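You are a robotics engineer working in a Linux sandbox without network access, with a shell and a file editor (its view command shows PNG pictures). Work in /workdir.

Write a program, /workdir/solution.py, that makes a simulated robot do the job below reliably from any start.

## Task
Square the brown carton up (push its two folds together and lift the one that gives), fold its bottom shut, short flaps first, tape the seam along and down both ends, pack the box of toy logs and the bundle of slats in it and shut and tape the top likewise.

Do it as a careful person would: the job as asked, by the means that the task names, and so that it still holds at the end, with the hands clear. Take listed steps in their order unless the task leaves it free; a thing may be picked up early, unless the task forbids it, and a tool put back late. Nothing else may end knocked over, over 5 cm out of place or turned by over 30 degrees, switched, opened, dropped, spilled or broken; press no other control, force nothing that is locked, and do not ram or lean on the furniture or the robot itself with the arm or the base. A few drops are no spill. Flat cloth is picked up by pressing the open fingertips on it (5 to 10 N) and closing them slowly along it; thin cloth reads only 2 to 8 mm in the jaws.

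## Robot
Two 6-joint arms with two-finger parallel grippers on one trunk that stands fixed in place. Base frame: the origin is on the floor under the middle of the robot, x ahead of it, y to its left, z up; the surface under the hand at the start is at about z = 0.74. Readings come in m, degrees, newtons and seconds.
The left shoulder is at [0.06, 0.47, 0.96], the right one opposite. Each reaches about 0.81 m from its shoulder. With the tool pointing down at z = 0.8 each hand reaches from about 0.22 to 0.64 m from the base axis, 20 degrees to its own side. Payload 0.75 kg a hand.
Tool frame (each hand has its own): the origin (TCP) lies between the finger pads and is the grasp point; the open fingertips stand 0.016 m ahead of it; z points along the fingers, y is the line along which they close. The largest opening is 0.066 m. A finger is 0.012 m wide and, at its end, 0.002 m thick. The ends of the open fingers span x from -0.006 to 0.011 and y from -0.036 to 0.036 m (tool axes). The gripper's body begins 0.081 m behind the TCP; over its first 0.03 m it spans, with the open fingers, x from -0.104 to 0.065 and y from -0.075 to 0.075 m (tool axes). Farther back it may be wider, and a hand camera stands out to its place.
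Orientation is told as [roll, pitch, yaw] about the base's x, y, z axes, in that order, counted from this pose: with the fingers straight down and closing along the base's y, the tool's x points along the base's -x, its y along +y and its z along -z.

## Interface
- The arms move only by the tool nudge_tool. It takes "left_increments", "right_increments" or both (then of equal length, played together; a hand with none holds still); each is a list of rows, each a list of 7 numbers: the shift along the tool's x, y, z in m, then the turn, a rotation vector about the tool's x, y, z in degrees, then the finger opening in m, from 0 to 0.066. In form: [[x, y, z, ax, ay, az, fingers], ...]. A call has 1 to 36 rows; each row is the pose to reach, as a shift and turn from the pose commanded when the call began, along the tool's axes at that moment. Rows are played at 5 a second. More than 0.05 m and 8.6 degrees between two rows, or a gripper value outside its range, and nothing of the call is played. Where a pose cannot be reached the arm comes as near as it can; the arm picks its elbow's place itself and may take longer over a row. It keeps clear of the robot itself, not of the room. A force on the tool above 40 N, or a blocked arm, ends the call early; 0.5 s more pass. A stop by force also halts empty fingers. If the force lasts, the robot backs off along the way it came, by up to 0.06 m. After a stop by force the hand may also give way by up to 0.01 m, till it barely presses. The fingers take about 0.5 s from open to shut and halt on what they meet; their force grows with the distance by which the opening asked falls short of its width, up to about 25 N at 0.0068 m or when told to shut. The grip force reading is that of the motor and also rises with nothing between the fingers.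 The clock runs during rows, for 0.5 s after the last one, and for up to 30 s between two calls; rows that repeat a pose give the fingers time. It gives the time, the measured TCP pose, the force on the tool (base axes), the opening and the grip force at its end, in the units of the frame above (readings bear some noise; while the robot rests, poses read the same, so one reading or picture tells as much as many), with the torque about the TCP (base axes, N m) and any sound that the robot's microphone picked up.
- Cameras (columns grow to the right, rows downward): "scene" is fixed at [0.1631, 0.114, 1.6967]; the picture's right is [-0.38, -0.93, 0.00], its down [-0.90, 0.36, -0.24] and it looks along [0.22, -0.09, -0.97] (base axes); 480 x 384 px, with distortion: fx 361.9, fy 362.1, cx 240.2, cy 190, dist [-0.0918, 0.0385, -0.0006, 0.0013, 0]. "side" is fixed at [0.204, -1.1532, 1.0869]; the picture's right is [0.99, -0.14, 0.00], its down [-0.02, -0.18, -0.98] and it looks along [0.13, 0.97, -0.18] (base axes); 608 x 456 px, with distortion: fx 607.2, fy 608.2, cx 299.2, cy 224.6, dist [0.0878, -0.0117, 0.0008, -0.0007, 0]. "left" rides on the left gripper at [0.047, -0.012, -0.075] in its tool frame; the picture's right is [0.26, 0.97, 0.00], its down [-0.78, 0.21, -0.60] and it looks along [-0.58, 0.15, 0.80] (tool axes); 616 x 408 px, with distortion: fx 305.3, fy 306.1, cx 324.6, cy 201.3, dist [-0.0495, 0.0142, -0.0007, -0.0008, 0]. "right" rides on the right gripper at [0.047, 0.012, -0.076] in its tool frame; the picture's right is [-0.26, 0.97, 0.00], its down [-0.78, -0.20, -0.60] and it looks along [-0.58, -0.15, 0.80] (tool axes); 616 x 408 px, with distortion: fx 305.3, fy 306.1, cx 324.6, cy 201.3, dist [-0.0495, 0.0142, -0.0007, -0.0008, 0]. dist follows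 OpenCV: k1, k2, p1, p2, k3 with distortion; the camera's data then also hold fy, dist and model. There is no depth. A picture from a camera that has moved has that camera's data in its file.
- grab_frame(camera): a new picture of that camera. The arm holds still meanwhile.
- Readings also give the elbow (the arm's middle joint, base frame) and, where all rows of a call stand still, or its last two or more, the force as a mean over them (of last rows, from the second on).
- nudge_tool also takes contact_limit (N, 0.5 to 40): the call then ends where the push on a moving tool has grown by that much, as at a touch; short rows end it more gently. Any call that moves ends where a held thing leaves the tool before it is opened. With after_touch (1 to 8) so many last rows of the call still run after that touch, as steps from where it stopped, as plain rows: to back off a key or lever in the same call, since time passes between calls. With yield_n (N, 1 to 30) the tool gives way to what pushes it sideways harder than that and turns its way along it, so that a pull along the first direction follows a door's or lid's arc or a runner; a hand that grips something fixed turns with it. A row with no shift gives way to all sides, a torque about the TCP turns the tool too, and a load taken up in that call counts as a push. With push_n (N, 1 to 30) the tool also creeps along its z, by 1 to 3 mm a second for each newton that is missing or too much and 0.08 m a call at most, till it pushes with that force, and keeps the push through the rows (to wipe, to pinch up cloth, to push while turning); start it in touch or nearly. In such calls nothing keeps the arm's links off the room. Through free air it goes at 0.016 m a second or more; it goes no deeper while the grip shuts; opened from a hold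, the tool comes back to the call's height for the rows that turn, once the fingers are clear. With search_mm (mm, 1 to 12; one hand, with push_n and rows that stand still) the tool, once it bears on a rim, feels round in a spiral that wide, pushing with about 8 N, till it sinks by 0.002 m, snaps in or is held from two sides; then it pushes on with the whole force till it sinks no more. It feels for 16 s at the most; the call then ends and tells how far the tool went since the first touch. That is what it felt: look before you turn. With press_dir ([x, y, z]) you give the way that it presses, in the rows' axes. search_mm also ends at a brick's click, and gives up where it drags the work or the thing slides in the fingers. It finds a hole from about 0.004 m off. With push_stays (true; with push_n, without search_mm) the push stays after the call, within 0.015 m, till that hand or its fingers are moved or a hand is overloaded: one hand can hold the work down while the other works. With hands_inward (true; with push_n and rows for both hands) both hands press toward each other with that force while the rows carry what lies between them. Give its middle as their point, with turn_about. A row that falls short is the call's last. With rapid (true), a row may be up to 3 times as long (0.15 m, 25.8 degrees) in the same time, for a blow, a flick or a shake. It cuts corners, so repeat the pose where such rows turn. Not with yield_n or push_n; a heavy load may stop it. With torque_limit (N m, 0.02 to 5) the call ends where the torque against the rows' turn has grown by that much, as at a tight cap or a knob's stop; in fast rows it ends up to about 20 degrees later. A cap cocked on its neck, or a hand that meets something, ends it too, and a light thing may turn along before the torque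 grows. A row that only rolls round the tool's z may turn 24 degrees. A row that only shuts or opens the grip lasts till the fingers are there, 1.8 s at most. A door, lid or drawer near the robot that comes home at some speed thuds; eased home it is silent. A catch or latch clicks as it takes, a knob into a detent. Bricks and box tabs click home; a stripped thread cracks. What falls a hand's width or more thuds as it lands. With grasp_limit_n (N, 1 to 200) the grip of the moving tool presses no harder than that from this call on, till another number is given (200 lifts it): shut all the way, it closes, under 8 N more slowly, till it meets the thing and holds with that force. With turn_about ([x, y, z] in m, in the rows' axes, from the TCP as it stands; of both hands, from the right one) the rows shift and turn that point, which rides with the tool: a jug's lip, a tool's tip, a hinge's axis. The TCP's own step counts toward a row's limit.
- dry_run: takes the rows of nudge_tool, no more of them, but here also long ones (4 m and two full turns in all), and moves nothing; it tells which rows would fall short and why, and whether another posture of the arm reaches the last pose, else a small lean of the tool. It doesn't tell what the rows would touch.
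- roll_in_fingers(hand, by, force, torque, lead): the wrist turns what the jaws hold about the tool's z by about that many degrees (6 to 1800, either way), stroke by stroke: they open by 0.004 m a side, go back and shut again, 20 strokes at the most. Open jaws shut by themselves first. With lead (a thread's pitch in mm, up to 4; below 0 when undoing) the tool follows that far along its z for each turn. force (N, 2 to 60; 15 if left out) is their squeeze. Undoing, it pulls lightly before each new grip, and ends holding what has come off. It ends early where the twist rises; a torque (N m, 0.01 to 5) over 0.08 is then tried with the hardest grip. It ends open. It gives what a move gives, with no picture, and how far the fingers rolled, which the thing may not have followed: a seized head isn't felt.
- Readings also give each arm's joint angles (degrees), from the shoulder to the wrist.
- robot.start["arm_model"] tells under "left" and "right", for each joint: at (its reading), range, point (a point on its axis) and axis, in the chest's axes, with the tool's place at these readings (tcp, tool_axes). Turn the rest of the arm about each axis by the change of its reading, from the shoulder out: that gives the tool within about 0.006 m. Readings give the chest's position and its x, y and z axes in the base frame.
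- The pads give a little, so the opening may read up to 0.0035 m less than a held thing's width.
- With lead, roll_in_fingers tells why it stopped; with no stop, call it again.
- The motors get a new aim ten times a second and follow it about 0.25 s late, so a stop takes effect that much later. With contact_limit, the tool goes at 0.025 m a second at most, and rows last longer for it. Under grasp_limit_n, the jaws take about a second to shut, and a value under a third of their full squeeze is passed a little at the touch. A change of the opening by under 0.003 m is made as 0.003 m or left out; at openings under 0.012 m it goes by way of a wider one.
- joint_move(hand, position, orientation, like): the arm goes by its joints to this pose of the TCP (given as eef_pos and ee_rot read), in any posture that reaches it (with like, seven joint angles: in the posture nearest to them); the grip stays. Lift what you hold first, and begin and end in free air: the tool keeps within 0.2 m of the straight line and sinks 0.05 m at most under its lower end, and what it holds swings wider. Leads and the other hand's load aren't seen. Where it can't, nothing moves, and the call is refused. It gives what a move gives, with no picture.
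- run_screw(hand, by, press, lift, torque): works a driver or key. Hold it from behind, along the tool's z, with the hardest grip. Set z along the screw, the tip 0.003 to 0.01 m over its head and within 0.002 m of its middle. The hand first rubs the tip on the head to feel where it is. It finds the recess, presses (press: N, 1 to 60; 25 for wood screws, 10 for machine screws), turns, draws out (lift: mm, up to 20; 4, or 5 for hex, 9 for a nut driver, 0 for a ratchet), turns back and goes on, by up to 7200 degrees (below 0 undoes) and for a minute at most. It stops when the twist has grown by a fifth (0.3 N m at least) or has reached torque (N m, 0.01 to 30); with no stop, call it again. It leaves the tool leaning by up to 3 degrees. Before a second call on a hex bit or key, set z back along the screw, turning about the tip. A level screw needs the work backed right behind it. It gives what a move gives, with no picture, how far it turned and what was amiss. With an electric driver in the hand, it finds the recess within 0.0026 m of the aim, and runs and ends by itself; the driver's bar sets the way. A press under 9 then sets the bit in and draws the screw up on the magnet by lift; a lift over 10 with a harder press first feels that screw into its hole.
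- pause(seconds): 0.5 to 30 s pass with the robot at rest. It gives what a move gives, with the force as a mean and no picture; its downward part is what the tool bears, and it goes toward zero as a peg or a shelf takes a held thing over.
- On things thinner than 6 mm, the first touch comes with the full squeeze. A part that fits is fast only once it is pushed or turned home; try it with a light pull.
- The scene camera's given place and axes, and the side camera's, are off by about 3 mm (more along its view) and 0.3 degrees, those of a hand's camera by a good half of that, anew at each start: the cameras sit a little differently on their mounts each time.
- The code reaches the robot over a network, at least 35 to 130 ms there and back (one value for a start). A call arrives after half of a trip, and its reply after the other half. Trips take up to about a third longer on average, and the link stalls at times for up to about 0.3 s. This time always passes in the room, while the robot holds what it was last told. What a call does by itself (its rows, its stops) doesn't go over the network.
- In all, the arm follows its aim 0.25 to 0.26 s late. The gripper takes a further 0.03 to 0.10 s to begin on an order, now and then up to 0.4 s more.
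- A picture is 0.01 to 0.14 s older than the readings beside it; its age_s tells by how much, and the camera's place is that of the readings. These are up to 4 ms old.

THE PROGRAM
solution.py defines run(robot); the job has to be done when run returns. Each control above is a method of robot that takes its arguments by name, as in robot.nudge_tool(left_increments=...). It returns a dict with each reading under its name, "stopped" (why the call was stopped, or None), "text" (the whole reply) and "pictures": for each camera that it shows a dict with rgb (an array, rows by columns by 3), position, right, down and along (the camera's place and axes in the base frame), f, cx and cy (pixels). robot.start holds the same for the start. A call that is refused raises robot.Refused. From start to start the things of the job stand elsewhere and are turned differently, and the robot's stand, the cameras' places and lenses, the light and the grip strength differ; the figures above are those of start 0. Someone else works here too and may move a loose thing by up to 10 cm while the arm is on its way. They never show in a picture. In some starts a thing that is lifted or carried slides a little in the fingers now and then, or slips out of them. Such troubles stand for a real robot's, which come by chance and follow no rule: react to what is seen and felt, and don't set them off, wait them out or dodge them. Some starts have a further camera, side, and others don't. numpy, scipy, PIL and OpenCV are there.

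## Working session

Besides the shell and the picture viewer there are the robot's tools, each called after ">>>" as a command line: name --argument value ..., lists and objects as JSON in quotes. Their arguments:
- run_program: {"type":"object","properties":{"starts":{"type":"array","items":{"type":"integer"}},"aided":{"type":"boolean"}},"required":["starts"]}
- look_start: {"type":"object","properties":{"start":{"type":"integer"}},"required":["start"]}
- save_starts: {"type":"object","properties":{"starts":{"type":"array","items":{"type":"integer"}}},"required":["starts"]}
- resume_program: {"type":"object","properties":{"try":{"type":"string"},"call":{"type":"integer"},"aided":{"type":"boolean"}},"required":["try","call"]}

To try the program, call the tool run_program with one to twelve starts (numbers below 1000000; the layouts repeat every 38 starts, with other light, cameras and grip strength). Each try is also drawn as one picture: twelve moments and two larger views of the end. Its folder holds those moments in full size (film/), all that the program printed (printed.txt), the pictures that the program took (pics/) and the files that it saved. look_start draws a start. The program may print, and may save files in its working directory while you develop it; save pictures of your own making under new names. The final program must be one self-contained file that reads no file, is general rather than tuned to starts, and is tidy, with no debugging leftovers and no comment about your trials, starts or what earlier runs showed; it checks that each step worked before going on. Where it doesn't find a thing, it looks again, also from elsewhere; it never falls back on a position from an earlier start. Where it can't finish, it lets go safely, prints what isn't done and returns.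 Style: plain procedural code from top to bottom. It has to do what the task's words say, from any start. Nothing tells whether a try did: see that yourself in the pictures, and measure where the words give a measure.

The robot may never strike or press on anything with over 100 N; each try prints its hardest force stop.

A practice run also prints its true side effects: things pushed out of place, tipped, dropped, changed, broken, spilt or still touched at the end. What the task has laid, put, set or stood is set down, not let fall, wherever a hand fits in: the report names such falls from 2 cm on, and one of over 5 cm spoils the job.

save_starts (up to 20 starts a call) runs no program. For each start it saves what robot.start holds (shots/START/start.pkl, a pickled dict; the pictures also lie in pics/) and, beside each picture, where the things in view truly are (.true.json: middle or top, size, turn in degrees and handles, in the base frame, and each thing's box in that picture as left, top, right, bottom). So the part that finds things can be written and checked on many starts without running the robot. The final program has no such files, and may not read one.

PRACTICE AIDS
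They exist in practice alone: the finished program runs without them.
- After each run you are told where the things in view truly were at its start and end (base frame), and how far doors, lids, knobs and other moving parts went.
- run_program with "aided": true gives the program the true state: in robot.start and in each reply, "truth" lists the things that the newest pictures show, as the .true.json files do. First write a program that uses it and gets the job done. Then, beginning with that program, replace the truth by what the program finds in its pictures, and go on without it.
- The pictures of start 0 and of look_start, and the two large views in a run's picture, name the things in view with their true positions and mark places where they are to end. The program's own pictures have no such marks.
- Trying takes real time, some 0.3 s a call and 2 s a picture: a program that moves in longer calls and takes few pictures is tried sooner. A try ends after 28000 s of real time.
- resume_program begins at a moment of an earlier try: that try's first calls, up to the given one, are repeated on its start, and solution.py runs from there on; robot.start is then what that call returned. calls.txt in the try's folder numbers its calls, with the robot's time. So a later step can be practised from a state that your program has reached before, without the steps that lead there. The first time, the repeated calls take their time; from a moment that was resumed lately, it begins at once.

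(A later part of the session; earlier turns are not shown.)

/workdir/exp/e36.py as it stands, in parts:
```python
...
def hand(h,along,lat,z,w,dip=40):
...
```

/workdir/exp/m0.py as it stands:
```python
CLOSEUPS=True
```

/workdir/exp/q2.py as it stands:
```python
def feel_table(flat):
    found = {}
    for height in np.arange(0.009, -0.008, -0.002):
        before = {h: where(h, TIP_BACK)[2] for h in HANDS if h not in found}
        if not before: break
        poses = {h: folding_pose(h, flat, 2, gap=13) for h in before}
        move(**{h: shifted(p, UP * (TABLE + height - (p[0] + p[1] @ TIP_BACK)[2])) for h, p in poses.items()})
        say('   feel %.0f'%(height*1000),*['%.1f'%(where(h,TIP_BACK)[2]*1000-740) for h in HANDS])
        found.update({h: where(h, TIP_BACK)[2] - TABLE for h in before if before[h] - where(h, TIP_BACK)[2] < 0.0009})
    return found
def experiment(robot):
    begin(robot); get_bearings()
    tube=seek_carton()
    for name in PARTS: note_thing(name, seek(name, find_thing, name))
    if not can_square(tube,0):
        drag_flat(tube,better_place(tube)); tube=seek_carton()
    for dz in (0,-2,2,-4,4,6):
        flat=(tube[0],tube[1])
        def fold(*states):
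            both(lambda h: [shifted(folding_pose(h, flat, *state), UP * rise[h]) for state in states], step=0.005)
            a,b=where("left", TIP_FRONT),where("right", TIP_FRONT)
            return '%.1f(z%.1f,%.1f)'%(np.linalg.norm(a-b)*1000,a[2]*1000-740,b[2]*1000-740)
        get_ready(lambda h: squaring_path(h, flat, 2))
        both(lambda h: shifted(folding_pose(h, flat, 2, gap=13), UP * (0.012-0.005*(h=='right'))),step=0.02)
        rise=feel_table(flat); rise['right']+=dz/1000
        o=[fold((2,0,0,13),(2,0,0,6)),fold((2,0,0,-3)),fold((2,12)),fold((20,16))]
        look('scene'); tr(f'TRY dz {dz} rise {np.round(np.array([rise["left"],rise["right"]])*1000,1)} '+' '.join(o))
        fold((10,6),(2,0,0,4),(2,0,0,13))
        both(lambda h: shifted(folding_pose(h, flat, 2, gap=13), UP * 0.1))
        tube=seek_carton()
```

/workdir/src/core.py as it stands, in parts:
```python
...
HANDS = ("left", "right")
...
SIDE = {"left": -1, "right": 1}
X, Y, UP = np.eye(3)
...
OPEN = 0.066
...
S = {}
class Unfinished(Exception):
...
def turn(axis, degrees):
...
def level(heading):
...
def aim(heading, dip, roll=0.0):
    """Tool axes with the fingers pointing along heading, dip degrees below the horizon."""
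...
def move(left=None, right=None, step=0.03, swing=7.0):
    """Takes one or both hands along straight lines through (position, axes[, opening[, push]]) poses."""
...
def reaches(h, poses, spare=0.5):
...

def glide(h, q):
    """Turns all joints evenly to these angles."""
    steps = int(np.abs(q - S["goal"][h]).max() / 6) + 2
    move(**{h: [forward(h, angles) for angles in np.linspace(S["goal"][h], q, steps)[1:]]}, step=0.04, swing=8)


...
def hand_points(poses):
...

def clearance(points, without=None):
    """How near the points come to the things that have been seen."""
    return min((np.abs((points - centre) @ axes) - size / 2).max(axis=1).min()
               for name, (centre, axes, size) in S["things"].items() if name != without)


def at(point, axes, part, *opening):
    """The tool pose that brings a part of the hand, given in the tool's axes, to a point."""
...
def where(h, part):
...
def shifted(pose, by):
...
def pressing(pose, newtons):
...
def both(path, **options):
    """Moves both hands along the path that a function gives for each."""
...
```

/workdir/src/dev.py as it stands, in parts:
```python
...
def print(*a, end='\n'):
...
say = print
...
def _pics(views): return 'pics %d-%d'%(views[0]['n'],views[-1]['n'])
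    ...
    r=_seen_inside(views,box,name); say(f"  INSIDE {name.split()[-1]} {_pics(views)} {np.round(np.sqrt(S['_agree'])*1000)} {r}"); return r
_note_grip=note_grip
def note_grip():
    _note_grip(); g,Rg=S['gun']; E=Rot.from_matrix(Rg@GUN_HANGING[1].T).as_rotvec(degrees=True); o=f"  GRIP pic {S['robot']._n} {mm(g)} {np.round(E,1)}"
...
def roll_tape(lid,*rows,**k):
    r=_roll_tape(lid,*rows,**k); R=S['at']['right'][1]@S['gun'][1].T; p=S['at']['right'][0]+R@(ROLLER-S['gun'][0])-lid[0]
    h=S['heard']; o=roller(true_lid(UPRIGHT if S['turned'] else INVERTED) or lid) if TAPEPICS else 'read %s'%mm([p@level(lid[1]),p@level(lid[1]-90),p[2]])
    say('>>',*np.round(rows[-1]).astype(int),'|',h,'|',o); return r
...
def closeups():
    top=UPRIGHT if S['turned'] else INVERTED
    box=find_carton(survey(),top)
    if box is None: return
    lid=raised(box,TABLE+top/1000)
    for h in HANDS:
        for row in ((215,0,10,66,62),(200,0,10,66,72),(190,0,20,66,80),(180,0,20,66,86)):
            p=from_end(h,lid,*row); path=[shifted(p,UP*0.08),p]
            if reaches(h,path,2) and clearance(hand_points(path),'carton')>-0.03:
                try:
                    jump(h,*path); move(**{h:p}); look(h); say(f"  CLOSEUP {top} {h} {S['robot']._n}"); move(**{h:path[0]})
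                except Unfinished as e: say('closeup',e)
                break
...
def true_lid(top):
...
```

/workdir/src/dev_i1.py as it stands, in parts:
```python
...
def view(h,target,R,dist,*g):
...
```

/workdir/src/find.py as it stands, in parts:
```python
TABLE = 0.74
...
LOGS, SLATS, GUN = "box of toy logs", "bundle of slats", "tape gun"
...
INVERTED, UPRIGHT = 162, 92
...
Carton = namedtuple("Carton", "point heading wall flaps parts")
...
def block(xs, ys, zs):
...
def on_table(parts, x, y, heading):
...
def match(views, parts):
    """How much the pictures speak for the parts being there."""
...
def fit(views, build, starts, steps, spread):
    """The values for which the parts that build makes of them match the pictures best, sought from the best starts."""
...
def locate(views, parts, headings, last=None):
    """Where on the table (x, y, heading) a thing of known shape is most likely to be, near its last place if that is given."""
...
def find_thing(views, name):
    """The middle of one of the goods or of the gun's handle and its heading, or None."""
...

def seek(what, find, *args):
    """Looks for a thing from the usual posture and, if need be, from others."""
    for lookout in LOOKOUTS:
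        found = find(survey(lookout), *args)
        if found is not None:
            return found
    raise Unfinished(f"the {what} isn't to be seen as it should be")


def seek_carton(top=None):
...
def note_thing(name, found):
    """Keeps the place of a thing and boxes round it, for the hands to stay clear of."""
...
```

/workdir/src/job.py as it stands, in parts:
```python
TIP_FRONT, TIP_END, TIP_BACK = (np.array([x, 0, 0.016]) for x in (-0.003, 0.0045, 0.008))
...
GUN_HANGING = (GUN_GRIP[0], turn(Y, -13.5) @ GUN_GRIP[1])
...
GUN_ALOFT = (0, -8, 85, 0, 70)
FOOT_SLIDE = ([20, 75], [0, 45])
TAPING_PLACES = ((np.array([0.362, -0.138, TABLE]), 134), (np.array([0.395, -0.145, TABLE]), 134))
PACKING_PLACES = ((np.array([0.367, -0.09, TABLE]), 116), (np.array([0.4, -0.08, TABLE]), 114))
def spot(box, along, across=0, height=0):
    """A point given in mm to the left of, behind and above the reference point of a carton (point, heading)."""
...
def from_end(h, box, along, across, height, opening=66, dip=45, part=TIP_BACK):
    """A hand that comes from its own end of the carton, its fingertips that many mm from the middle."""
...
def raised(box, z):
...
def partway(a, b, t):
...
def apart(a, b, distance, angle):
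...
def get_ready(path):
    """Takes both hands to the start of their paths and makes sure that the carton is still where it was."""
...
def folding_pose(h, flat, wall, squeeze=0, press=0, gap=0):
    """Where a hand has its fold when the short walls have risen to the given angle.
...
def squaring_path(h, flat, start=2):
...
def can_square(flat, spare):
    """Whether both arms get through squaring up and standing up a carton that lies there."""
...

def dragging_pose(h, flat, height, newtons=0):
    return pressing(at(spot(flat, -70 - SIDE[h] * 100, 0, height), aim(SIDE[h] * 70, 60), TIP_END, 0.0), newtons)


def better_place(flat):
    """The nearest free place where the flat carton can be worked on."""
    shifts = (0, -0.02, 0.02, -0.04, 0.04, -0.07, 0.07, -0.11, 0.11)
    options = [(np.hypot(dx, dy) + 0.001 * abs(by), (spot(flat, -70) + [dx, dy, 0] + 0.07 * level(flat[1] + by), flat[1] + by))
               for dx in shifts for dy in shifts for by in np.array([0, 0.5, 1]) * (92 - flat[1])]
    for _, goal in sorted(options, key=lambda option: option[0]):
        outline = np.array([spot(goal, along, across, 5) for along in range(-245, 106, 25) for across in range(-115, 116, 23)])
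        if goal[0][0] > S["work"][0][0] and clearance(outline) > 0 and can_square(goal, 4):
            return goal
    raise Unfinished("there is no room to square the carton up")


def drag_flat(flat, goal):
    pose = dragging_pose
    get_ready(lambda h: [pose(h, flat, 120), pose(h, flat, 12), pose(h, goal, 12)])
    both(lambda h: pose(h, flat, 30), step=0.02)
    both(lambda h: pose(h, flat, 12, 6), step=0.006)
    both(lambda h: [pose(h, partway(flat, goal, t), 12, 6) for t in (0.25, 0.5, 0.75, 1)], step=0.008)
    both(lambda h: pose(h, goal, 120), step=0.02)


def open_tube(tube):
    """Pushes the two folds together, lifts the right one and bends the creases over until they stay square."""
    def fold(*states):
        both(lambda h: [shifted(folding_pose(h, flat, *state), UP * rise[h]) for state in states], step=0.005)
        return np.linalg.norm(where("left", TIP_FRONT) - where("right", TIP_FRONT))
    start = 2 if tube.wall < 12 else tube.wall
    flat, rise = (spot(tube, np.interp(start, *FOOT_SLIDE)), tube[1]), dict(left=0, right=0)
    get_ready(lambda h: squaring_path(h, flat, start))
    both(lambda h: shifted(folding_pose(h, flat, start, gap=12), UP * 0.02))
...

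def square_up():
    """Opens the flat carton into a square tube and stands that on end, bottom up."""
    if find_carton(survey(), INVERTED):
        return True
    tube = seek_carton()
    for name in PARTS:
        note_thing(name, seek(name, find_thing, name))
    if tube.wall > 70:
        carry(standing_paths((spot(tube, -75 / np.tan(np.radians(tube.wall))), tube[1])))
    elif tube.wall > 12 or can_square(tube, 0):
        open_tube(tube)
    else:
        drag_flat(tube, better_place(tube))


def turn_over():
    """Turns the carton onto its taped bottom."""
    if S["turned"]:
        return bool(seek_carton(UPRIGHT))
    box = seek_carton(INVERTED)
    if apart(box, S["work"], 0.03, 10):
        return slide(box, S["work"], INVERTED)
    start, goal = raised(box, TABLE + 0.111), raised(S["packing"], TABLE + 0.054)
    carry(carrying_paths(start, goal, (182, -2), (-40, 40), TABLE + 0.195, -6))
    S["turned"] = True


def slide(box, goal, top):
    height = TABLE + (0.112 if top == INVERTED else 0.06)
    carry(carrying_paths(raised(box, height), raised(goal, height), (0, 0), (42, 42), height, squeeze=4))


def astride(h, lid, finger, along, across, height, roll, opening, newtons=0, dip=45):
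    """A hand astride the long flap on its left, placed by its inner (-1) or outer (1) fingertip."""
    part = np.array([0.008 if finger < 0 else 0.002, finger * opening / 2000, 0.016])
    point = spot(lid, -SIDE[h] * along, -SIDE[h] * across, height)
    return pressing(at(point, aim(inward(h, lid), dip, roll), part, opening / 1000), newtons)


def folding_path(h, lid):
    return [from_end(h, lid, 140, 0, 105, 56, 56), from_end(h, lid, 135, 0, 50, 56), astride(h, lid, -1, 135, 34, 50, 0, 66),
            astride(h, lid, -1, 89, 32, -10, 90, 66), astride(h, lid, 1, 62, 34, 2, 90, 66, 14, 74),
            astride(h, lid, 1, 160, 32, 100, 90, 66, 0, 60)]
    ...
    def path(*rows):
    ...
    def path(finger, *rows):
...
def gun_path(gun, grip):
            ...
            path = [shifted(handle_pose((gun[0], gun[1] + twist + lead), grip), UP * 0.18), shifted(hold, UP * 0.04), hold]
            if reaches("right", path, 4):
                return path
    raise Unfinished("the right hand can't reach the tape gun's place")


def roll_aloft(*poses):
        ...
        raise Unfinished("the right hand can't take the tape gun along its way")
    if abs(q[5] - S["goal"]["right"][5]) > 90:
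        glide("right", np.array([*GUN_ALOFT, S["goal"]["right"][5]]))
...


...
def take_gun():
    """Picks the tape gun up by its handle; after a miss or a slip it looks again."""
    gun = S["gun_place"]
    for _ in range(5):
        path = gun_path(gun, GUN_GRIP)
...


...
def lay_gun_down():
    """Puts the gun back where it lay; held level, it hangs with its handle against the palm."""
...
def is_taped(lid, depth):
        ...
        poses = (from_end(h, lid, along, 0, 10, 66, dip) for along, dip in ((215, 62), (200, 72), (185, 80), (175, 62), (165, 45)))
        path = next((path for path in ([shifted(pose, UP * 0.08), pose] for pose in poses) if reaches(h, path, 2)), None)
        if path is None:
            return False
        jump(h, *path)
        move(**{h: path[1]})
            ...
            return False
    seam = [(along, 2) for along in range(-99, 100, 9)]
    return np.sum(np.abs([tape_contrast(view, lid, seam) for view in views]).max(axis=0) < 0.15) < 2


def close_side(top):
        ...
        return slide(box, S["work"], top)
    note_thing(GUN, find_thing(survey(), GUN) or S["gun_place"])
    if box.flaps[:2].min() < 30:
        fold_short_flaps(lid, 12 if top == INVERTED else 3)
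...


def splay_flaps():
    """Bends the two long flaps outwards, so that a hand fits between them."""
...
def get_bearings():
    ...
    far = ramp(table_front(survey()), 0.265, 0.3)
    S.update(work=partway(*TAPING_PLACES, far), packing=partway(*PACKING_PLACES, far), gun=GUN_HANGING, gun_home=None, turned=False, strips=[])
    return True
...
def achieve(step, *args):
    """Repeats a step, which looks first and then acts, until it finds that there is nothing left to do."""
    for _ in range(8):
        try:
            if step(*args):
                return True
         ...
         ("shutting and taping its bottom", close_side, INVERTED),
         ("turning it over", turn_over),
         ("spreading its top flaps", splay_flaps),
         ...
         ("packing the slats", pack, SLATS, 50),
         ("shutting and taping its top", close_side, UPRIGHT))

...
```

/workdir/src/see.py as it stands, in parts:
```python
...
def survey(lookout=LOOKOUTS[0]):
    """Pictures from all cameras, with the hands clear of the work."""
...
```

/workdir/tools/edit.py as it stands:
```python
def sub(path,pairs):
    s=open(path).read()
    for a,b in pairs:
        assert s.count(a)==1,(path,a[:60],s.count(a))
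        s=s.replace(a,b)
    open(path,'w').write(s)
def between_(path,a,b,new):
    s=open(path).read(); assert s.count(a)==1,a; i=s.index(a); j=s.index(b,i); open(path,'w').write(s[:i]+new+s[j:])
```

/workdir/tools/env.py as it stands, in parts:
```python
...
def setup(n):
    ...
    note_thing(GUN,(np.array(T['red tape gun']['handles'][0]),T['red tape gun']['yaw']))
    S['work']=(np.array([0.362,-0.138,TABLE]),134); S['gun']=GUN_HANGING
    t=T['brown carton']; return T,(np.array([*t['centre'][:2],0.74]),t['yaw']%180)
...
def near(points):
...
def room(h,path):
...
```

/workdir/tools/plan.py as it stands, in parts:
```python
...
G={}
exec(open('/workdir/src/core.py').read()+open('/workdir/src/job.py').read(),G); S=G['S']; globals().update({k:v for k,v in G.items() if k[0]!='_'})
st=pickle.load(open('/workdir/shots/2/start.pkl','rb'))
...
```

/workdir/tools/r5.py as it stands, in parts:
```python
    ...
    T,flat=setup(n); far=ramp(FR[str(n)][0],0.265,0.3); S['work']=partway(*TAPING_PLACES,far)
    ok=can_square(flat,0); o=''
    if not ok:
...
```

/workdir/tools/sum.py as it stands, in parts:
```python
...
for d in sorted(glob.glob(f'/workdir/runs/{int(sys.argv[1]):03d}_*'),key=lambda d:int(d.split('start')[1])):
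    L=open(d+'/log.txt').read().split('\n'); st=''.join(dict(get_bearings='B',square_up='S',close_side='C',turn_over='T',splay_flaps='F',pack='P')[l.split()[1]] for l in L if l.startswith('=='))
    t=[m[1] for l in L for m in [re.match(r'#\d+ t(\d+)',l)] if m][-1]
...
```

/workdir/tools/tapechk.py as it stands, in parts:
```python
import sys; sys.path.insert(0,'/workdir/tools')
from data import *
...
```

```bash
cd /workdir; cp src/job.py src/job_l1.py; cp src/find.py src/find_l1.py; cp src/dev.py src/dev_l1.py; cat > /tmp/e1.py <<'E'
import sys; sys.path.insert(0,'/workdir/tools')
from edit import *
J='/workdir/src/job.py'
between_(J,'def dragging_pose','def drag_flat','''def dragging_pose(h, flat, height, newtons=0):
    axes = aim(-58, 52) if h == "left" else aim(65, 68)
    return pressing(at(spot(flat, -70 - SIDE[h] * 100, 0, height), axes, TIP_END, 0.0), newtons)


def better_place(flat):
    """The nearest free place where the flat carton can be worked on, with room to spare if there is any."""
    shifts = (0, -0.02, 0.02, -0.04, 0.04, -0.07, 0.07, -0.11, 0.11)
    options = [(np.hypot(dx, dy) + 0.001 * abs(by), (spot(flat, -70) + [dx, dy, 0] + 0.07 * level(flat[1] + by), flat[1] + by))
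               for dx in shifts for dy in shifts for by in np.array([0, 0.5, 1]) * (92 - flat[1])]
    for spare in (4 + 2 * S["misses"], 2, 0):
        for _, goal in sorted(options, key=lambda option: option[0]):
            outline = np.array([spot(goal, along, across, 5) for along in range(-245, 106, 25) for across in range(-115, 116, 23)])
            if goal[0][0] > S["work"][0][0] and clearance(outline) > 0 and can_square(goal, spare):
                return goal
    raise Unfinished("there is no room to square the carton up")


''')
between_(J,'def open_tube','def square_up','''def feel_table(flat):
    """How much higher than assumed each hand finds the table, beside its fold."""
    found = {}
    for height in np.arange(0.007, -0.01, -0.002):
        before = {h: where(h, TIP_BACK)[2] - TABLE for h in HANDS if h not in found}
        poses = {h: folding_pose(h, flat, 2, gap=13) for h in before}
        move(**{h: shifted(pose, UP * (TABLE + height - (pose[0] + pose[1] @ TIP_BACK)[2])) for h, pose in poses.items()})
        now = {h: where(h, TIP_BACK)[2] - TABLE for h in before}
        found.update({h: z for h, z in now.items() if z > max(height + 0.0022, before[h] - 0.0009)})
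        if len(found) == 2:
            break
    if len(found) < 2 or max(found.values()) > 0.007:
        raise Unfinished("the fingertips don't find the table beside the folds")
    return found


def open_tube(tube):
    """Pushes the two folds together, lifts the right one and bends the creases over until they stay square."""
    def fold(*states):
        both(lambda h: [shifted(folding_pose(h, flat, *state), UP * rise[h]) for state in states], step=0.005)
        return np.linalg.norm(where("left", TIP_FRONT) - where("right", TIP_FRONT))
    start = 2 if tube.wall < 12 else tube.wall
    flat, rise = (spot(tube, np.interp(start, *FOOT_SLIDE)), tube[1]), dict(left=0, right=0)
    get_ready(lambda h: squaring_path(h, flat, start))
    both(lambda h: shifted(folding_pose(h, flat, start, gap=13), UP * (0.012 - 0.005 * (h == "right"))), step=0.02)
    if start < 12:
        # Only a push level with the creases opens them; each new attempt pushes at a slightly different height.
        S["misses"] += 1
        rise = feel_table(flat)
        rise["right"] += (-0.003, 0, 0.0015, -0.0015, 0.003)[S["misses"] % 5]
        fold((2, 0, 0, 13), (2, 0, 0, 6))
        span = fold((2, 0, 0, -3), (2, 12))
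        if span < 0.3415:
            raise Unfinished("a fingertip has ridden over its fold")
        for squeeze in (14, 18):
            given = span - fold((20, squeeze))
            if given > 0.015:
                raise Unfinished("a fingertip has slid off its fold")
            if given > 0.0028:
                break
        else:
            fold((2, 10), (2, 0, 0, 13))
            raise Unfinished("the folds of the carton don't give")
    else:
        fold((start, 0, 0, 13), (start,), (start, 12 if start < 20 else 4))
    fold(*(state for state in ((20, 15), (30, 10), (45, 5, 4), (60, 3, 8), (75, 2, 12), (90, 2, 12)) if state[0] > start))
    move(left=from_end("left", flat, 145, 0, 170, 66, 45), step=0.02)
    move(right=[folding_pose("right", flat, wall, 0, 12) for wall in (100, 110, 120, 130, 138)], step=0.005)
    move(right=[shifted(folding_pose("right", flat, wall, gap=gap), UP * 0.004)
                for wall, gap in ((138, 0), (125, 4), (110, 8), (90, 12), (75, 15))], step=0.008)
    move(right=shifted(folding_pose("right", flat, 75, gap=30), UP * 0.06), step=0.02)


def clamp_pose(h, box, hold, gap, newtons):
    """The shut left hand is a pivot on its end wall; the open right hand is spun about the carton's long axis."""
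    spin, dip, skew, roll = hold
    push = SIDE[h] * newtons * level(box[1])
    if h == "left":
        axes = aim(min(box[1] - 180, -80), np.interp(box[0][2] - TABLE, [0.06, 0.11], [38, 30]), roll)
        return (*at(spot(box, 112 + gap), axes, TIP_END, 0.0), push)
    axes = turn(level(box[1]), spin) @ aim(box[1] - skew, dip)
    return (*at(spot(box, -109 - gap - 5.5 * abs(np.sin(np.radians(dip)))), axes, TIP_END, OPEN), push)


def carrying_paths(start, goal, holds, lift, swerve=0, squeeze=13):
    """For each hand: down beside the carton, onto its end wall, up, round and down to the goal, and away."""
    def pose(h, t, gap, newtons=0, height=None):
        point, heading = partway(start, goal, t)
        box = raised((point, heading + swerve * np.sin(np.pi * t)), height or point[2])
        return clamp_pose(h, box, np.dot([1 - t, t], holds), gap, newtons)
    return {h: [shifted(pose(h, 0, 25), UP * 0.14), pose(h, 0, 25), pose(h, 0, 1), pose(h, 0, -2, squeeze),
                *(pose(h, t, -2, squeeze, lift) for t in np.linspace(0, 1, 13)),
                pose(h, 1, -2, squeeze), pose(h, 1, 1), pose(h, 1, 25), shifted(pose(h, 1, 25), UP * 0.2)] for h in HANDS}


def carry(paths):
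    """Clamps the carton between its end walls, takes it along the paths and sets it down."""
    get_ready(paths.get)
    both(lambda h: paths[h][1], step=0.02)
    both(lambda h: paths[h][2:4], step=0.005)
    both(lambda h: paths[h][4:-4], step=0.012, swing=5)
    both(lambda h: paths[h][-4:-1], step=0.006)
    both(lambda h: paths[h][-1], step=0.025)


def standing_paths(tube):
    point, heading = S["work"]
    goal = (spot((point + X * 0.006, heading), 0, 15, 114), heading - 6)
    return carrying_paths(raised(tube, TABLE + 0.089), goal, QUARTER_TURN, TABLE + 0.18, -5)


''')
between_(J,'    if tube.wall > 70:\n','def astride','''    if tube.wall > 70:
        return carry(standing_paths((spot(tube, -75 / np.tan(np.radians(tube.wall))), tube[1])))
    goal = tube if tube.wall > 12 or can_square(tube, 2 * S["misses"]) else better_place(tube)
    if apart(goal, tube, 0.01, 3):
        drag_flat(tube, goal)
    else:
        open_tube(tube)


def turn_over():
    """Turns the carton onto its taped bottom."""
    box = seek_carton(INVERTED)
    goal, lying = raised(S["packing"], TABLE + 0.054), find_lying(survey(), box)
    if lying:
        S["carton"] = lying
        return carry(carrying_paths((spot(lying, 0, -30, 74), lying[1]), goal, QUARTER_TURN[::-1], TABLE + 0.18))
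    if taped_share(survey(), raised(box, TABLE + INVERTED / 1000)) < 0.5:
        return bool(seek_carton(UPRIGHT))
    if apart(box, S["work"], 0.03, 10):
        return slide(box, S["work"], INVERTED)
    skew = 0.7 * (box.wall - 90)
    carry(carrying_paths(raised(box, TABLE + 0.111), goal, ((181, -40, skew, -45), (1, 40, skew, 60)), TABLE + 0.195, -6))


def slide(box, goal, top):
    """Pushes the standing carton over the table between both hands."""
    height = TABLE + (0.112 if top == INVERTED else 0.06)
    for dip, skew in ((42, 0), (52, 0), (52, -15), (52, 15), (62, -25), (62, 25)):
        paths = carrying_paths(raised(box, height), raised(goal, height), ((0, dip, skew, 45), (0, 42, 0, 45)), height, squeeze=6)
        if all(reaches(h, paths[h]) for h in HANDS):
            return carry(paths)
    raise Unfinished("the hands can't reach the ends of the carton")


''')
sub(J,[('''FOOT_SLIDE = ''','''QUARTER_TURN = ((30, 32, 0, 45), (120, -38, 0, 45))
FOOT_SLIDE = '''),
('''            if reaches("right", path, 4):
                return path''','''            if reaches("right", path, 4) and clearance(hand_points(path), "gun handle", "tape roll") > 0:
                return path'''),
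('''    if abs(q[5] - S["goal"]["right"][5]) > 90:''','''    if np.abs(q - S["goal"]["right"])[3:].max() > 90:'''),
('''    gun = S["gun_place"]
    for _ in range(5):''','''    gun = S["places"][GUN]
    for _ in range(5):'''),
('''    note_thing(GUN, find_thing(survey(), GUN) or S["gun_place"])
''','''    note_thing(GUN, seek(GUN, find_thing, GUN))
'''),
('''    seam = [(along, 2) for along in range(-99, 100, 9)]
    return np.sum(np.abs([tape_contrast(view, lid, seam) for view in views]).max(axis=0) < 0.15) < 2
''','''    return taped_share(views, lid) > 0.95
'''),
('''def splay_flaps():''','''def put_gun_back():
    """Makes sure that the tape gun lies where it was taken from."""
    if S["gun_home"] and apart(note_thing(GUN, seek(GUN, find_thing, GUN)), S["gun_home"], 0.03, 15):
        take_gun()
        return lay_gun_down()
    S["gun_home"] = None
    return True


def splay_flaps():'''),
('''    S.update(work=partway(*TAPING_PLACES, far), packing=partway(*PACKING_PLACES, far), gun=GUN_HANGING, gun_home=None, turned=False, strips=[])''',
'''    S.update(work=partway(*TAPING_PLACES, far), packing=partway(*PACKING_PLACES, far), gun=GUN_HANGING, gun_home=None, strips=[], misses=0)'''),
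('    for _ in range(8):\n        try:\n            if step','    for _ in range(12):\n        try:\n            if step'),
('''         ("turning it over", turn_over),''','''         ("putting the tape gun down", put_gun_back),
         ("turning the carton over", turn_over),'''),
('''close_side, UPRIGHT))''','''close_side, UPRIGHT),
         ("putting the tape gun back", put_gun_back))'''),
])
sub('/workdir/src/core.py',[('def clearance(points, without=None):','def clearance(points, *without):'),('if name != without)','if name not in without)')])
F='/workdir/src/find.py'
sub(F,[('def seek(what, find','''def find_lying(views, box):
    """The shut carton if it lies on a long wall rather than stands, else None."""
    standing, lying = ([("card", block((-110, 110), (-width / 2, width / 2), (0, height)))] for width, height in ((150, 163), (164, 149)))
    x, y, heading = fit(views, lambda *place: on_table(lying, *place), [(*box[0][:2], box[1])], [0.008, 0.008, 5], np.inf)
    S["_agree"] = match(views, on_table(lying, x, y, heading)) - match(views, on_table(standing, *box[0][:2], box[1]))
    if S["_agree"] > -600:
        return Carton(np.array([x, y, TABLE]), heading, 90, None, lying)


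def seek(what, find''')])
open(F,'a').write('''

def taped_share(views, lid):
    """Along how much of the seam one of the pictures shows tape."""
    seam = [(along, 2) for along in range(-99, 100, 9)]
    return np.mean(np.abs([tape_contrast(view, lid, seam) for view in views]).max(axis=0) > 0.15)
''')
D='/workdir/src/dev.py'
sub(D,[("true_lid(UPRIGHT if S['turned'] else INVERTED)","true_lid(UPRIGHT if S['packed'] else INVERTED)"),
("top=UPRIGHT if S['turned'] else INVERTED","top=UPRIGHT if S['packed'] else INVERTED"),
("_note_grip=note_grip\n","""_find_lying=find_lying
def find_lying(views,box):
    r=_find_lying(views,box); say('  LYING %.0f'%S['_agree'],r is not None); return r
_taped_share=taped_share
def taped_share(views,lid):
    r=_taped_share(views,lid); say('  TAPED share %.2f'%r,_pics(views)); return r
_is_taped=is_taped
def is_taped(lid,depth):
    say('-- is_taped'); r=_is_taped(lid,depth); say('  IS_TAPED',r); return r
_tape_contrast=tape_contrast
def tape_contrast(view,lid,places):
    r=_tape_contrast(view,lid,places)
    if len(places)<10: say(f"  CLOSEUP {round((lid[0][2]-TABLE)*1000)} {view['camera']} {view['n']}",np.round(r,2))
    return r
_feel_table=feel_table
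def feel_table(flat):
    r=_feel_table(flat); say('  TABLE',{h:round(v*1000,1) for h,v in r.items()}); return r
_note_grip=note_grip
""")])
sub('/workdir/tools/sum.py',[("pack='P')","pack='P',put_gun_back='g')")])
E
python3 /tmp/e1.py; echo "" > exp/m0.py; python3 tools/build.py exp/m0.py; grep -n "match(block\|-600\|lying" tools/*.py | head; cd tools; python3 r5.py 2>&1 | sed 's/deck[-0-9]*//g' | awk '/False/'
```

```text
tools/ev.py:12:    if shape in('flat','lying'):
tools/ev1.py:8:    if s in('flat','lying'):
tools/ev7.py:15:            print(b,m[1],'axis z',ax,'tape %.2f'%np.mean(np.abs(C).max(0)>0.15),np.round(np.median(C,1),2),'lying-standing %d'%(match(V,on_table(LYING,*pl))-match(V,on_table(box.parts,*box[0][:2],box[1]))),'vs block %d'%(match(V,on_table(LYING,*pl))-match(V,on_table(st,*ps))),flush=True)
tools/fake.py:45:        if shape=='lying' and 'tube' not in T: T['tube']=(G['spot'](guess,-5),guess[1]+2)
tools/fake.py:46:        return T['tube'] if shape=='lying' else G['raised'](guess,0.74)
```

```bash
cd /workdir/tools; cat ev7.py; python3 r5.py 2>&1 | tail -8
```

```text
from data import *
LYING=[("card", block((-110,110),(-82,82),(0,149)))]
for d in sorted(glob.glob('/workdir/runs/089*')+glob.glob('/workdir/runs/095*')):
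    b=os.path.basename(d); step=''; k=0; last=None
    for l in open(d+'/log.txt'):
        if l.startswith('==') or l.startswith('VARIANT'): step=l.split()[1] if l[0]=='=' else 'turn_over'
        m=re.search(r'FIND carton\d+ pics (\d+)-(\d+)',l)
        if m and step=='turn_over' and k<4 and m[1]!=last:
            k+=1; last=m[1]; V,T=case(b,int(m[1]),int(m[2])); box=find_carton(V,INVERTED)
            w=[T[n] for n in ('brown carton right wall','brown carton left wall','brown carton back wall') if n in T['_new']]; ax=w[0]['axis'][2] if w else None
            if box is None: print(b,m[1],'axis z',ax,None); continue
            lid=raised(box,TABLE+INVERTED/1000); seam=[(a,2) for a in range(-99,100,9)]
            C=np.array([tape_contrast(v,lid,seam) for v in V])
            pl=locate(V,LYING,[box[1]],box); st=[("card", block((-110,110),(-75,75),(0,163)))]; ps=locate(V,st,[box[1]],box)
            print(b,m[1],'axis z',ax,'tape %.2f'%np.mean(np.abs(C).max(0)>0.15),np.round(np.median(C,1),2),'lying-standing %d'%(match(V,on_table(LYING,*pl))-match(V,on_table(box.parts,*box[0][:2],box[1]))),'vs block %d'%(match(V,on_table(LYING,*pl))-match(V,on_table(st,*ps))),flush=True)
1 [351 -58] 96 0.0 True  logs6 q2:28   roll41 q2:42  
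2 [437 -10] 90 0.0 True slats18 q2:23   roll7 q2:26  
3 [437 -60] 90 0.0 True  logs23 q2:17   roll7 q2:33  
Traceback (most recent call last):
  File "/workdir/tools/r5.py", line 16, in <module>
    g=better_place(flat); o='-> %s %.0f'%(mm(g[0]-flat[0])[:2],g[1])+' '+' '.join(room(h,[dragging_pose(h,flat,120),dragging_pose(h,flat,12),dragging_pose(h,g,12)])[:6] for h in HANDS)
  File "<string>", line 851, in better_place
KeyError: 'misses'
```

```bash
cd /workdir; cat > /tmp/e2.py <<'E'
import sys; sys.path.insert(0,'/workdir/tools')
from edit import *
between_('/workdir/src/find.py','def find_lying','def seek(what','''def find_lying(views, box):
    """The carton if it lies on a long wall rather than stands on end, else None."""
    shapes = [[("card", block((-110, 110), (-half, half), (0, height)))] for half, height in ((82, 149), (75, 163))]
    places = [locate(views, parts, [box[1]], box) for parts in shapes]
    lying, standing = (match(views, on_table(parts, *place)) for parts, place in zip(shapes, places))
    S["_agree"] = lying - standing
    if lying > standing - 600:
        return Carton(np.array([*places[0][:2], TABLE]), places[0][2], 90, None, shapes[0])


''')
sub('/workdir/tools/env.py',[("S['gun']=GUN_HANGING","S['gun']=GUN_HANGING; S['misses']=0; S['packing']=PACKING_PLACES[0]")])
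E
python3 /tmp/e2.py; python3 tools/build.py exp/m0.py; cd tools; python3 r5.py 2>&1 | sed 's/deck[-0-9]*//g' | awk '/False/'; cat > r8.py <<'E'
from env import *
setup(2)
for k in list(S['things']):
    if k not in('deck',): S['things'].pop(k)
def rep(name,paths):
    print(name,*[room(h,paths[h])+' low%d '%((hand_points(paths[h])[:,2].min()-TABLE)*1000)+near(hand_points(paths[h])) for h in HANDS],sep=' | ')
for far in (0,1):
    S['work']=partway(*TAPING_PLACES,far); S['packing']=partway(*PACKING_PLACES,far); goal=raised(S['packing'],TABLE+0.054)
    for skew in (-10,0,7):
        rep(f'turn {far} {skew}',carrying_paths(raised(S['work'], TABLE + 0.111), goal, ((181, -40, skew, -45), (1, 40, skew, 60)), TABLE + 0.195, -6))
    for d in ((0,0,0),(0.03,0,5),(-0.02,0.02,-5),(0.03,-0.03,0)):
        L=(S['packing'][0]+[d[0],d[1],0],S['packing'][1]+d[2])
        rep(f'lying {d}',carrying_paths((spot(L, 0, -30, 74), L[1]), goal, QUARTER_TURN[::-1], TABLE + 0.18))
    for top,a,b in ((162,(np.array([.359,-.172,TABLE]),112),S['work']),(92,S['packing'],S['work']),(92,S['work'],S['packing']),(92,(np.array([.37,-.05,TABLE]),93),S['work'])):
        height = TABLE + (0.112 if top == INVERTED else 0.06)
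        for dip, skew in ((42, 0), (52, 0), (52, -15), (52, 15), (62, -25), (62, 25)):
            paths = carrying_paths(raised(a, height), raised(b, height), ((0, dip, skew, 45), (0, 42, 0, 45)), height, squeeze=6)
            if all(reaches(h, paths[h]) for h in HANDS): rep(f'slide {top} {dip} {skew}',paths); break
        else: print('slide',top,'none')
E
python3 r8.py
```

```text
4 [465 -77] 75 0.0 False  logs17 q2:0 v andle17 q2:34  -> [ 0 20] 75 q2:14  q2:40  0s
7 [ 453 -109] 79 0.0 False slats20 X andle17 q2:38  -> [-8  1] 86 q2:10  q2:41  0s
9 [470 -34] 97 0.0 False slats22 q2:19   roll-2 q2:22  -> [ 0 20] 97 q2:20  q2:30  0s
11 [437 -10] 90 0.0 False  logs-5 q2:23   roll7 q2:26  -> [-22 -40] 92 q2:23  q2:36  1s
14 [437 -10] 90 0.0 False  logs-2 q2:23   roll7 q2:26  -> [ 20 -40] 90 q2:19  q2:36  0s
15 [370   5] 117 0.0 False  logs8 X  roll36 q2:25  -> [ 14 -15] 104 X q2:32  0s
37 [437 -10] 90 0.0 False  logs-5 q2:23   roll7 q2:26  -> [-40 -40] 90 q2:25  q2:36  1s
turn 0 -10 | q2:36 v11 span199 deck35 low30 deck15 | q5:7 v7 span75 deck204 low55 deck187
turn 0 0 | q2:36 v11 span199 deck35 low30 deck15 | q5:14 v6 span52 deck197 low55 deck180
turn 0 7 | q2:36 v11 span199 deck35 low30 deck15 | q5:7 v5 span35 deck187 low55 deck170
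lying (0, 0, 0) | q2:36 v10 span220 deck17 low35 deck-4 | q2:14 v4 span74 deck131 low25 deck114
lying (0.03, 0, 5) | q2:36 v9 span220 deck32 low35 deck14 | q2:14 v4 span74 deck181 low25 deck164
lying (-0.02, 0.02, -5) | q2:36 v10 span220 deck17 low35 deck-7 | q2:14 v4 span74 deck91 low25 deck74
lying (0.03, -0.03, 0) | q2:35 v9 span200 deck37 low35 deck14 | q2:14 v4 span74 deck161 low25 deck144
slide 162 42 0 | q2:35 v12 span184 deck36 low91 deck13 | q5:7 v4 span32 deck174 low113 deck157
slide 92 42 0 | q4:30 v14 span181 deck7 low41 deck-17 | q5:14 v2 span52 deck194 low61 deck177
slide 92 42 0 | q2:33 v12 span193 deck7 low41 deck-17 | q2:19 v2 span69 deck194 low61 deck177
slide 92 42 0 | q4:30 v14 span181 deck7 low41 deck-17 | q5:14 v5 span52 deck128 low61 deck111
turn 1 -10 | q6:34 v9 span176 deck48 low30 deck31 | q5:7 v6 span46 deck235 low55 deck218
turn 1 0 | q6:34 v9 span176 deck48 low30 deck31 | q5:8 v6 span22 deck224 low55 deck207
turn 1 7 | q6:34 v9 span176 deck48 low30 deck31 | X low55 deck197
lying (0, 0, 0) | q2:35 v7 span206 deck49 low35 deck26 | q2:9 v4 span51 deck156 low25 deck139
lying (0.03, 0, 5) | q2:35 v7 span206 deck61 low35 deck44 | q2:9 v4 span51 deck206 low25 deck189
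lying (-0.02, 0.02, -5) | q2:35 v8 span206 deck39 low35 deck22 | q2:9 v4 span51 deck116 low25 deck99
lying (0.03, -0.03, 0) | q2:33 v7 span189 deck68 low35 deck51 | q2:9 v4 span51 deck186 low25 deck169
slide 162 none
slide 92 42 0 | q2:30 v11 span161 deck32 low41 deck15 | q5:8 v3 span23 deck221 low61 deck204
slide 92 42 0 | q2:30 v9 span170 deck32 low41 deck15 | q2:13 v2 span39 deck221 low61 deck204
slide 92 42 0 | q2:30 v11 span161 deck32 low41 deck15 | q5:8 v5 span23 deck128 low61 deck111
```

```bash
cd /workdir; cat > /tmp/e3.py <<'E'
import sys; sys.path.insert(0,'/workdir/tools')
from edit import *
J='/workdir/src/job.py'
between_(J,'def dragging_pose','def better_place','')
between_(J,'def drag_flat','def feel_table','''def dragging_path(h, flat, goal, heading, dip):
    rows = ((0, 120, 0), (0, 30, 0), *((t, 12, 6) for t in (0, 0.25, 0.5, 0.75, 1)), (1, 120, 0))
    return [pressing(at(spot(partway(flat, goal, t), -70 - SIDE[h] * 100, 0, height), aim(SIDE[h] * heading, dip), TIP_END, 0.0), newtons)
            for t, height, newtons in rows]


def drag_flat(flat, goal):
    """Draws the flat carton over the table with a fingertip of each hand."""
    paths = {h: first_reachable(h, (dragging_path(h, flat, goal, *slant) for slant in ((68, 66), (58, 52), (45, 78))), 2) for h in HANDS}
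    get_ready(paths.get)
    both(lambda h: paths[h][1], step=0.02)
    both(lambda h: paths[h][2:-1], step=0.007)
    both(lambda h: paths[h][-1], step=0.02)


''')
sub(J,[('''shifted(pose(h, 1, 25), UP * 0.2)] for h in HANDS}''','''shifted(pose(h, 1, 25), UP * (TABLE + 0.255 - goal[0][2]))]
            for h in HANDS}'''),
('''        path = next((path for path in ([shifted(pose, UP * 0.08), pose] for pose in poses) if reaches(h, path, 2)), None)
        if path is None:
            return False
''','''        path = first_reachable(h, ([shifted(pose, UP * 0.08), pose] for pose in poses), 2)
'''),
('''    if apart(box, S["work"], 0.03, 10):
        return slide(box, S["work"], INVERTED)
    skew = 0.7 * (box.wall - 90)
    carry(carrying_paths(raised(box, TABLE + 0.111), goal, ((181, -40, skew, -45), (1, 40, skew, 60)), TABLE + 0.195, -6))
''','''    skew = np.clip(0.7 * (box.wall - 90), -10, 3)
    paths = carrying_paths(raised(box, TABLE + 0.111), goal, ((181, -40, skew, -45), (1, 40, skew, 60)), TABLE + 0.195, -6)
    if apart(box, S["work"], 0.04, 15) or not all(reaches(h, paths[h]) for h in HANDS):
        return slide(box, partway(S["work"], S["packing"], 0.2), INVERTED)
    carry(paths)
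''')])
sub('/workdir/src/core.py',[('def glide(h, q):','''def first_reachable(h, paths, spare):
    for path in paths:
        if reaches(h, path, spare):
            return path
    raise Unfinished(f"the {h} hand can't get to its work")


def glide(h, q):''')])
sub('/workdir/tools/r5.py',[("room(h,[dragging_pose(h,flat,120),dragging_pose(h,flat,12),dragging_pose(h,g,12)])[:6] for h in HANDS","room(h,dragging_path(h,flat,g,*s))[:6] for h in HANDS for s in ((68, 66), (58, 52), (45, 78))"),("ok=can_square(flat,0)","ok=can_square(flat,4)")])
E
python3 /tmp/e3.py; python3 tools/build.py exp/m0.py; cd tools; python3 r5.py 2>&1 | sed 's/deck[-0-9]*//g' | awk '/False/' | sed 's/False.*->/->/'; python3 r8.py | grep -v lying
```

```text
0 [377 -25] 95 0.0 -> [24  0] 92 q2:23  q2:27  q2:18  q2:40  q6:25  q2:38  0s
1 [351 -58] 96 0.0 -> [ 20 -20] 96 q2:19  q2:23  q2:11  q2:44  q3:38  q2:43  0s
4 [465 -77] 75 0.0 -> [ 0 20] 75 q2:5 v q2:14  X q2:40  q6:32  q2:39  0s
6 [366 -28] 97 0.0 -> [6 0] 92 q2:26  q2:29  q2:20  q2:42  q6:20  q2:40  0s
7 [ 453 -109] 79 0.0 -> [-8  1] 86 X q2:10  X q2:41  q6:30  q2:41  0s
9 [470 -34] 97 0.0 -> [ 0 20] 97 q2:14  q2:20  q2:5 v q2:30  q2:32  q2:28  0s
11 [437 -10] 90 0.0 -> [-22 -40] 92 q2:19  q2:23  q2:11  q2:36  q6:33  q2:34  1s
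13 [422 -73] 101 0.0 -> [  0 -20] 101 q2:11  q2:17  X q2:37  q2:38  q2:36  0s
14 [437 -10] 90 0.0 -> [ 20 -40] 90 q2:13  q2:19  q2:3 v q2:36  q2:37  q2:34  0s
15 [370   5] 117 0.0 -> [ 14 -15] 104 q2:27  X q2:22  q2:32  q2:34  q2:30  0s
16 [379 -50] 89 0.0 -> [ 40 -40] 89 q2:11  q2:18  X q2:42  q3:40  q2:41  0s
21 [409 -95] 68 0.0 -> [-14   4] 80 q2:10  q2:17  X q3:41  q3:31  q2:46  0s
22 [ 394 -119] 95 0.0 -> [4 0] 92 q2:8 v q2:16  X q2:44  q6:24  q2:44  0s
25 [437 -10] 90 0.0 -> [ 20 -20] 90 q2:16  q2:21  q2:8 v q2:35  q2:36  q2:33  0s
28 [379 -77] 89 0.0 -> [  0 -20] 89 q2:15  q2:20  q2:5 v q2:45  q3:36  q2:45  0s
31 [437 -60] 90 0.0 -> [40  0] 90 q2:8 v q2:16  X q2:34  q2:36  q2:33  0s
33 [422 -94] 69 0.0 -> [-14 -16] 80 q2:8 v q2:15  X q3:44  q3:34  q2:46  0s
35 [416 -83] 95 0.0 -> [4 0] 92 q2:13  q2:19  q2:1 v q2:40  q6:32  q2:39  0s
36 [437  40] 90 0.0 -> [  0 -40] 90 q2:23  q2:26  q2:17  q2:32  q2:34  q2:29  0s
37 [437 -10] 90 0.0 -> [-40 -40] 90 q2:20  q2:25  q2:14  q2:36  q6:25  q2:34  1s
turn 0 -10 | q2:36 v11 span199 deck35 low30 deck15 | q5:7 v7 span75 deck204 low55 deck187
turn 0 0 | q2:36 v11 span199 deck35 low30 deck15 | q5:14 v6 span52 deck197 low55 deck180
turn 0 7 | q2:36 v11 span199 deck35 low30 deck15 | q5:7 v5 span35 deck187 low55 deck170
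slide 162 42 0 | q2:35 v12 span184 deck36 low91 deck13 | q5:15 v2 span54 deck174 low113 deck157
slide 92 42 0 | q4:32 v14 span183 deck7 low41 deck-17 | q5:15 v2 span54 deck194 low61 deck177
slide 92 42 0 | q2:33 v12 span193 deck7 low41 deck-17 | q2:19 v2 span69 deck194 low61 deck177
slide 92 42 0 | q4:32 v14 span183 deck7 low41 deck-17 | q5:15 v5 span54 deck128 low61 deck111
turn 1 -10 | q6:34 v9 span176 deck48 low30 deck31 | q5:7 v6 span46 deck235 low55 deck218
turn 1 0 | q6:34 v9 span176 deck48 low30 deck31 | q5:8 v6 span22 deck224 low55 deck207
turn 1 7 | q6:34 v9 span176 deck48 low30 deck31 | X low55 deck197
slide 162 42 0 | q2:35 v9 span184 deck45 low91 deck20 | q5:9 v4 span24 deck174 low113 deck157
slide 92 42 0 | q2:30 v11 span163 deck32 low41 deck15 | q5:9 v3 span24 deck221 low61 deck204
slide 92 42 0 | q2:30 v9 span170 deck32 low41 deck15 | q2:13 v2 span39 deck221 low61 deck204
slide 92 42 0 | q2:30 v11 span163 deck32 low41 deck15 | q5:9 v5 span24 deck128 low61 deck111
```

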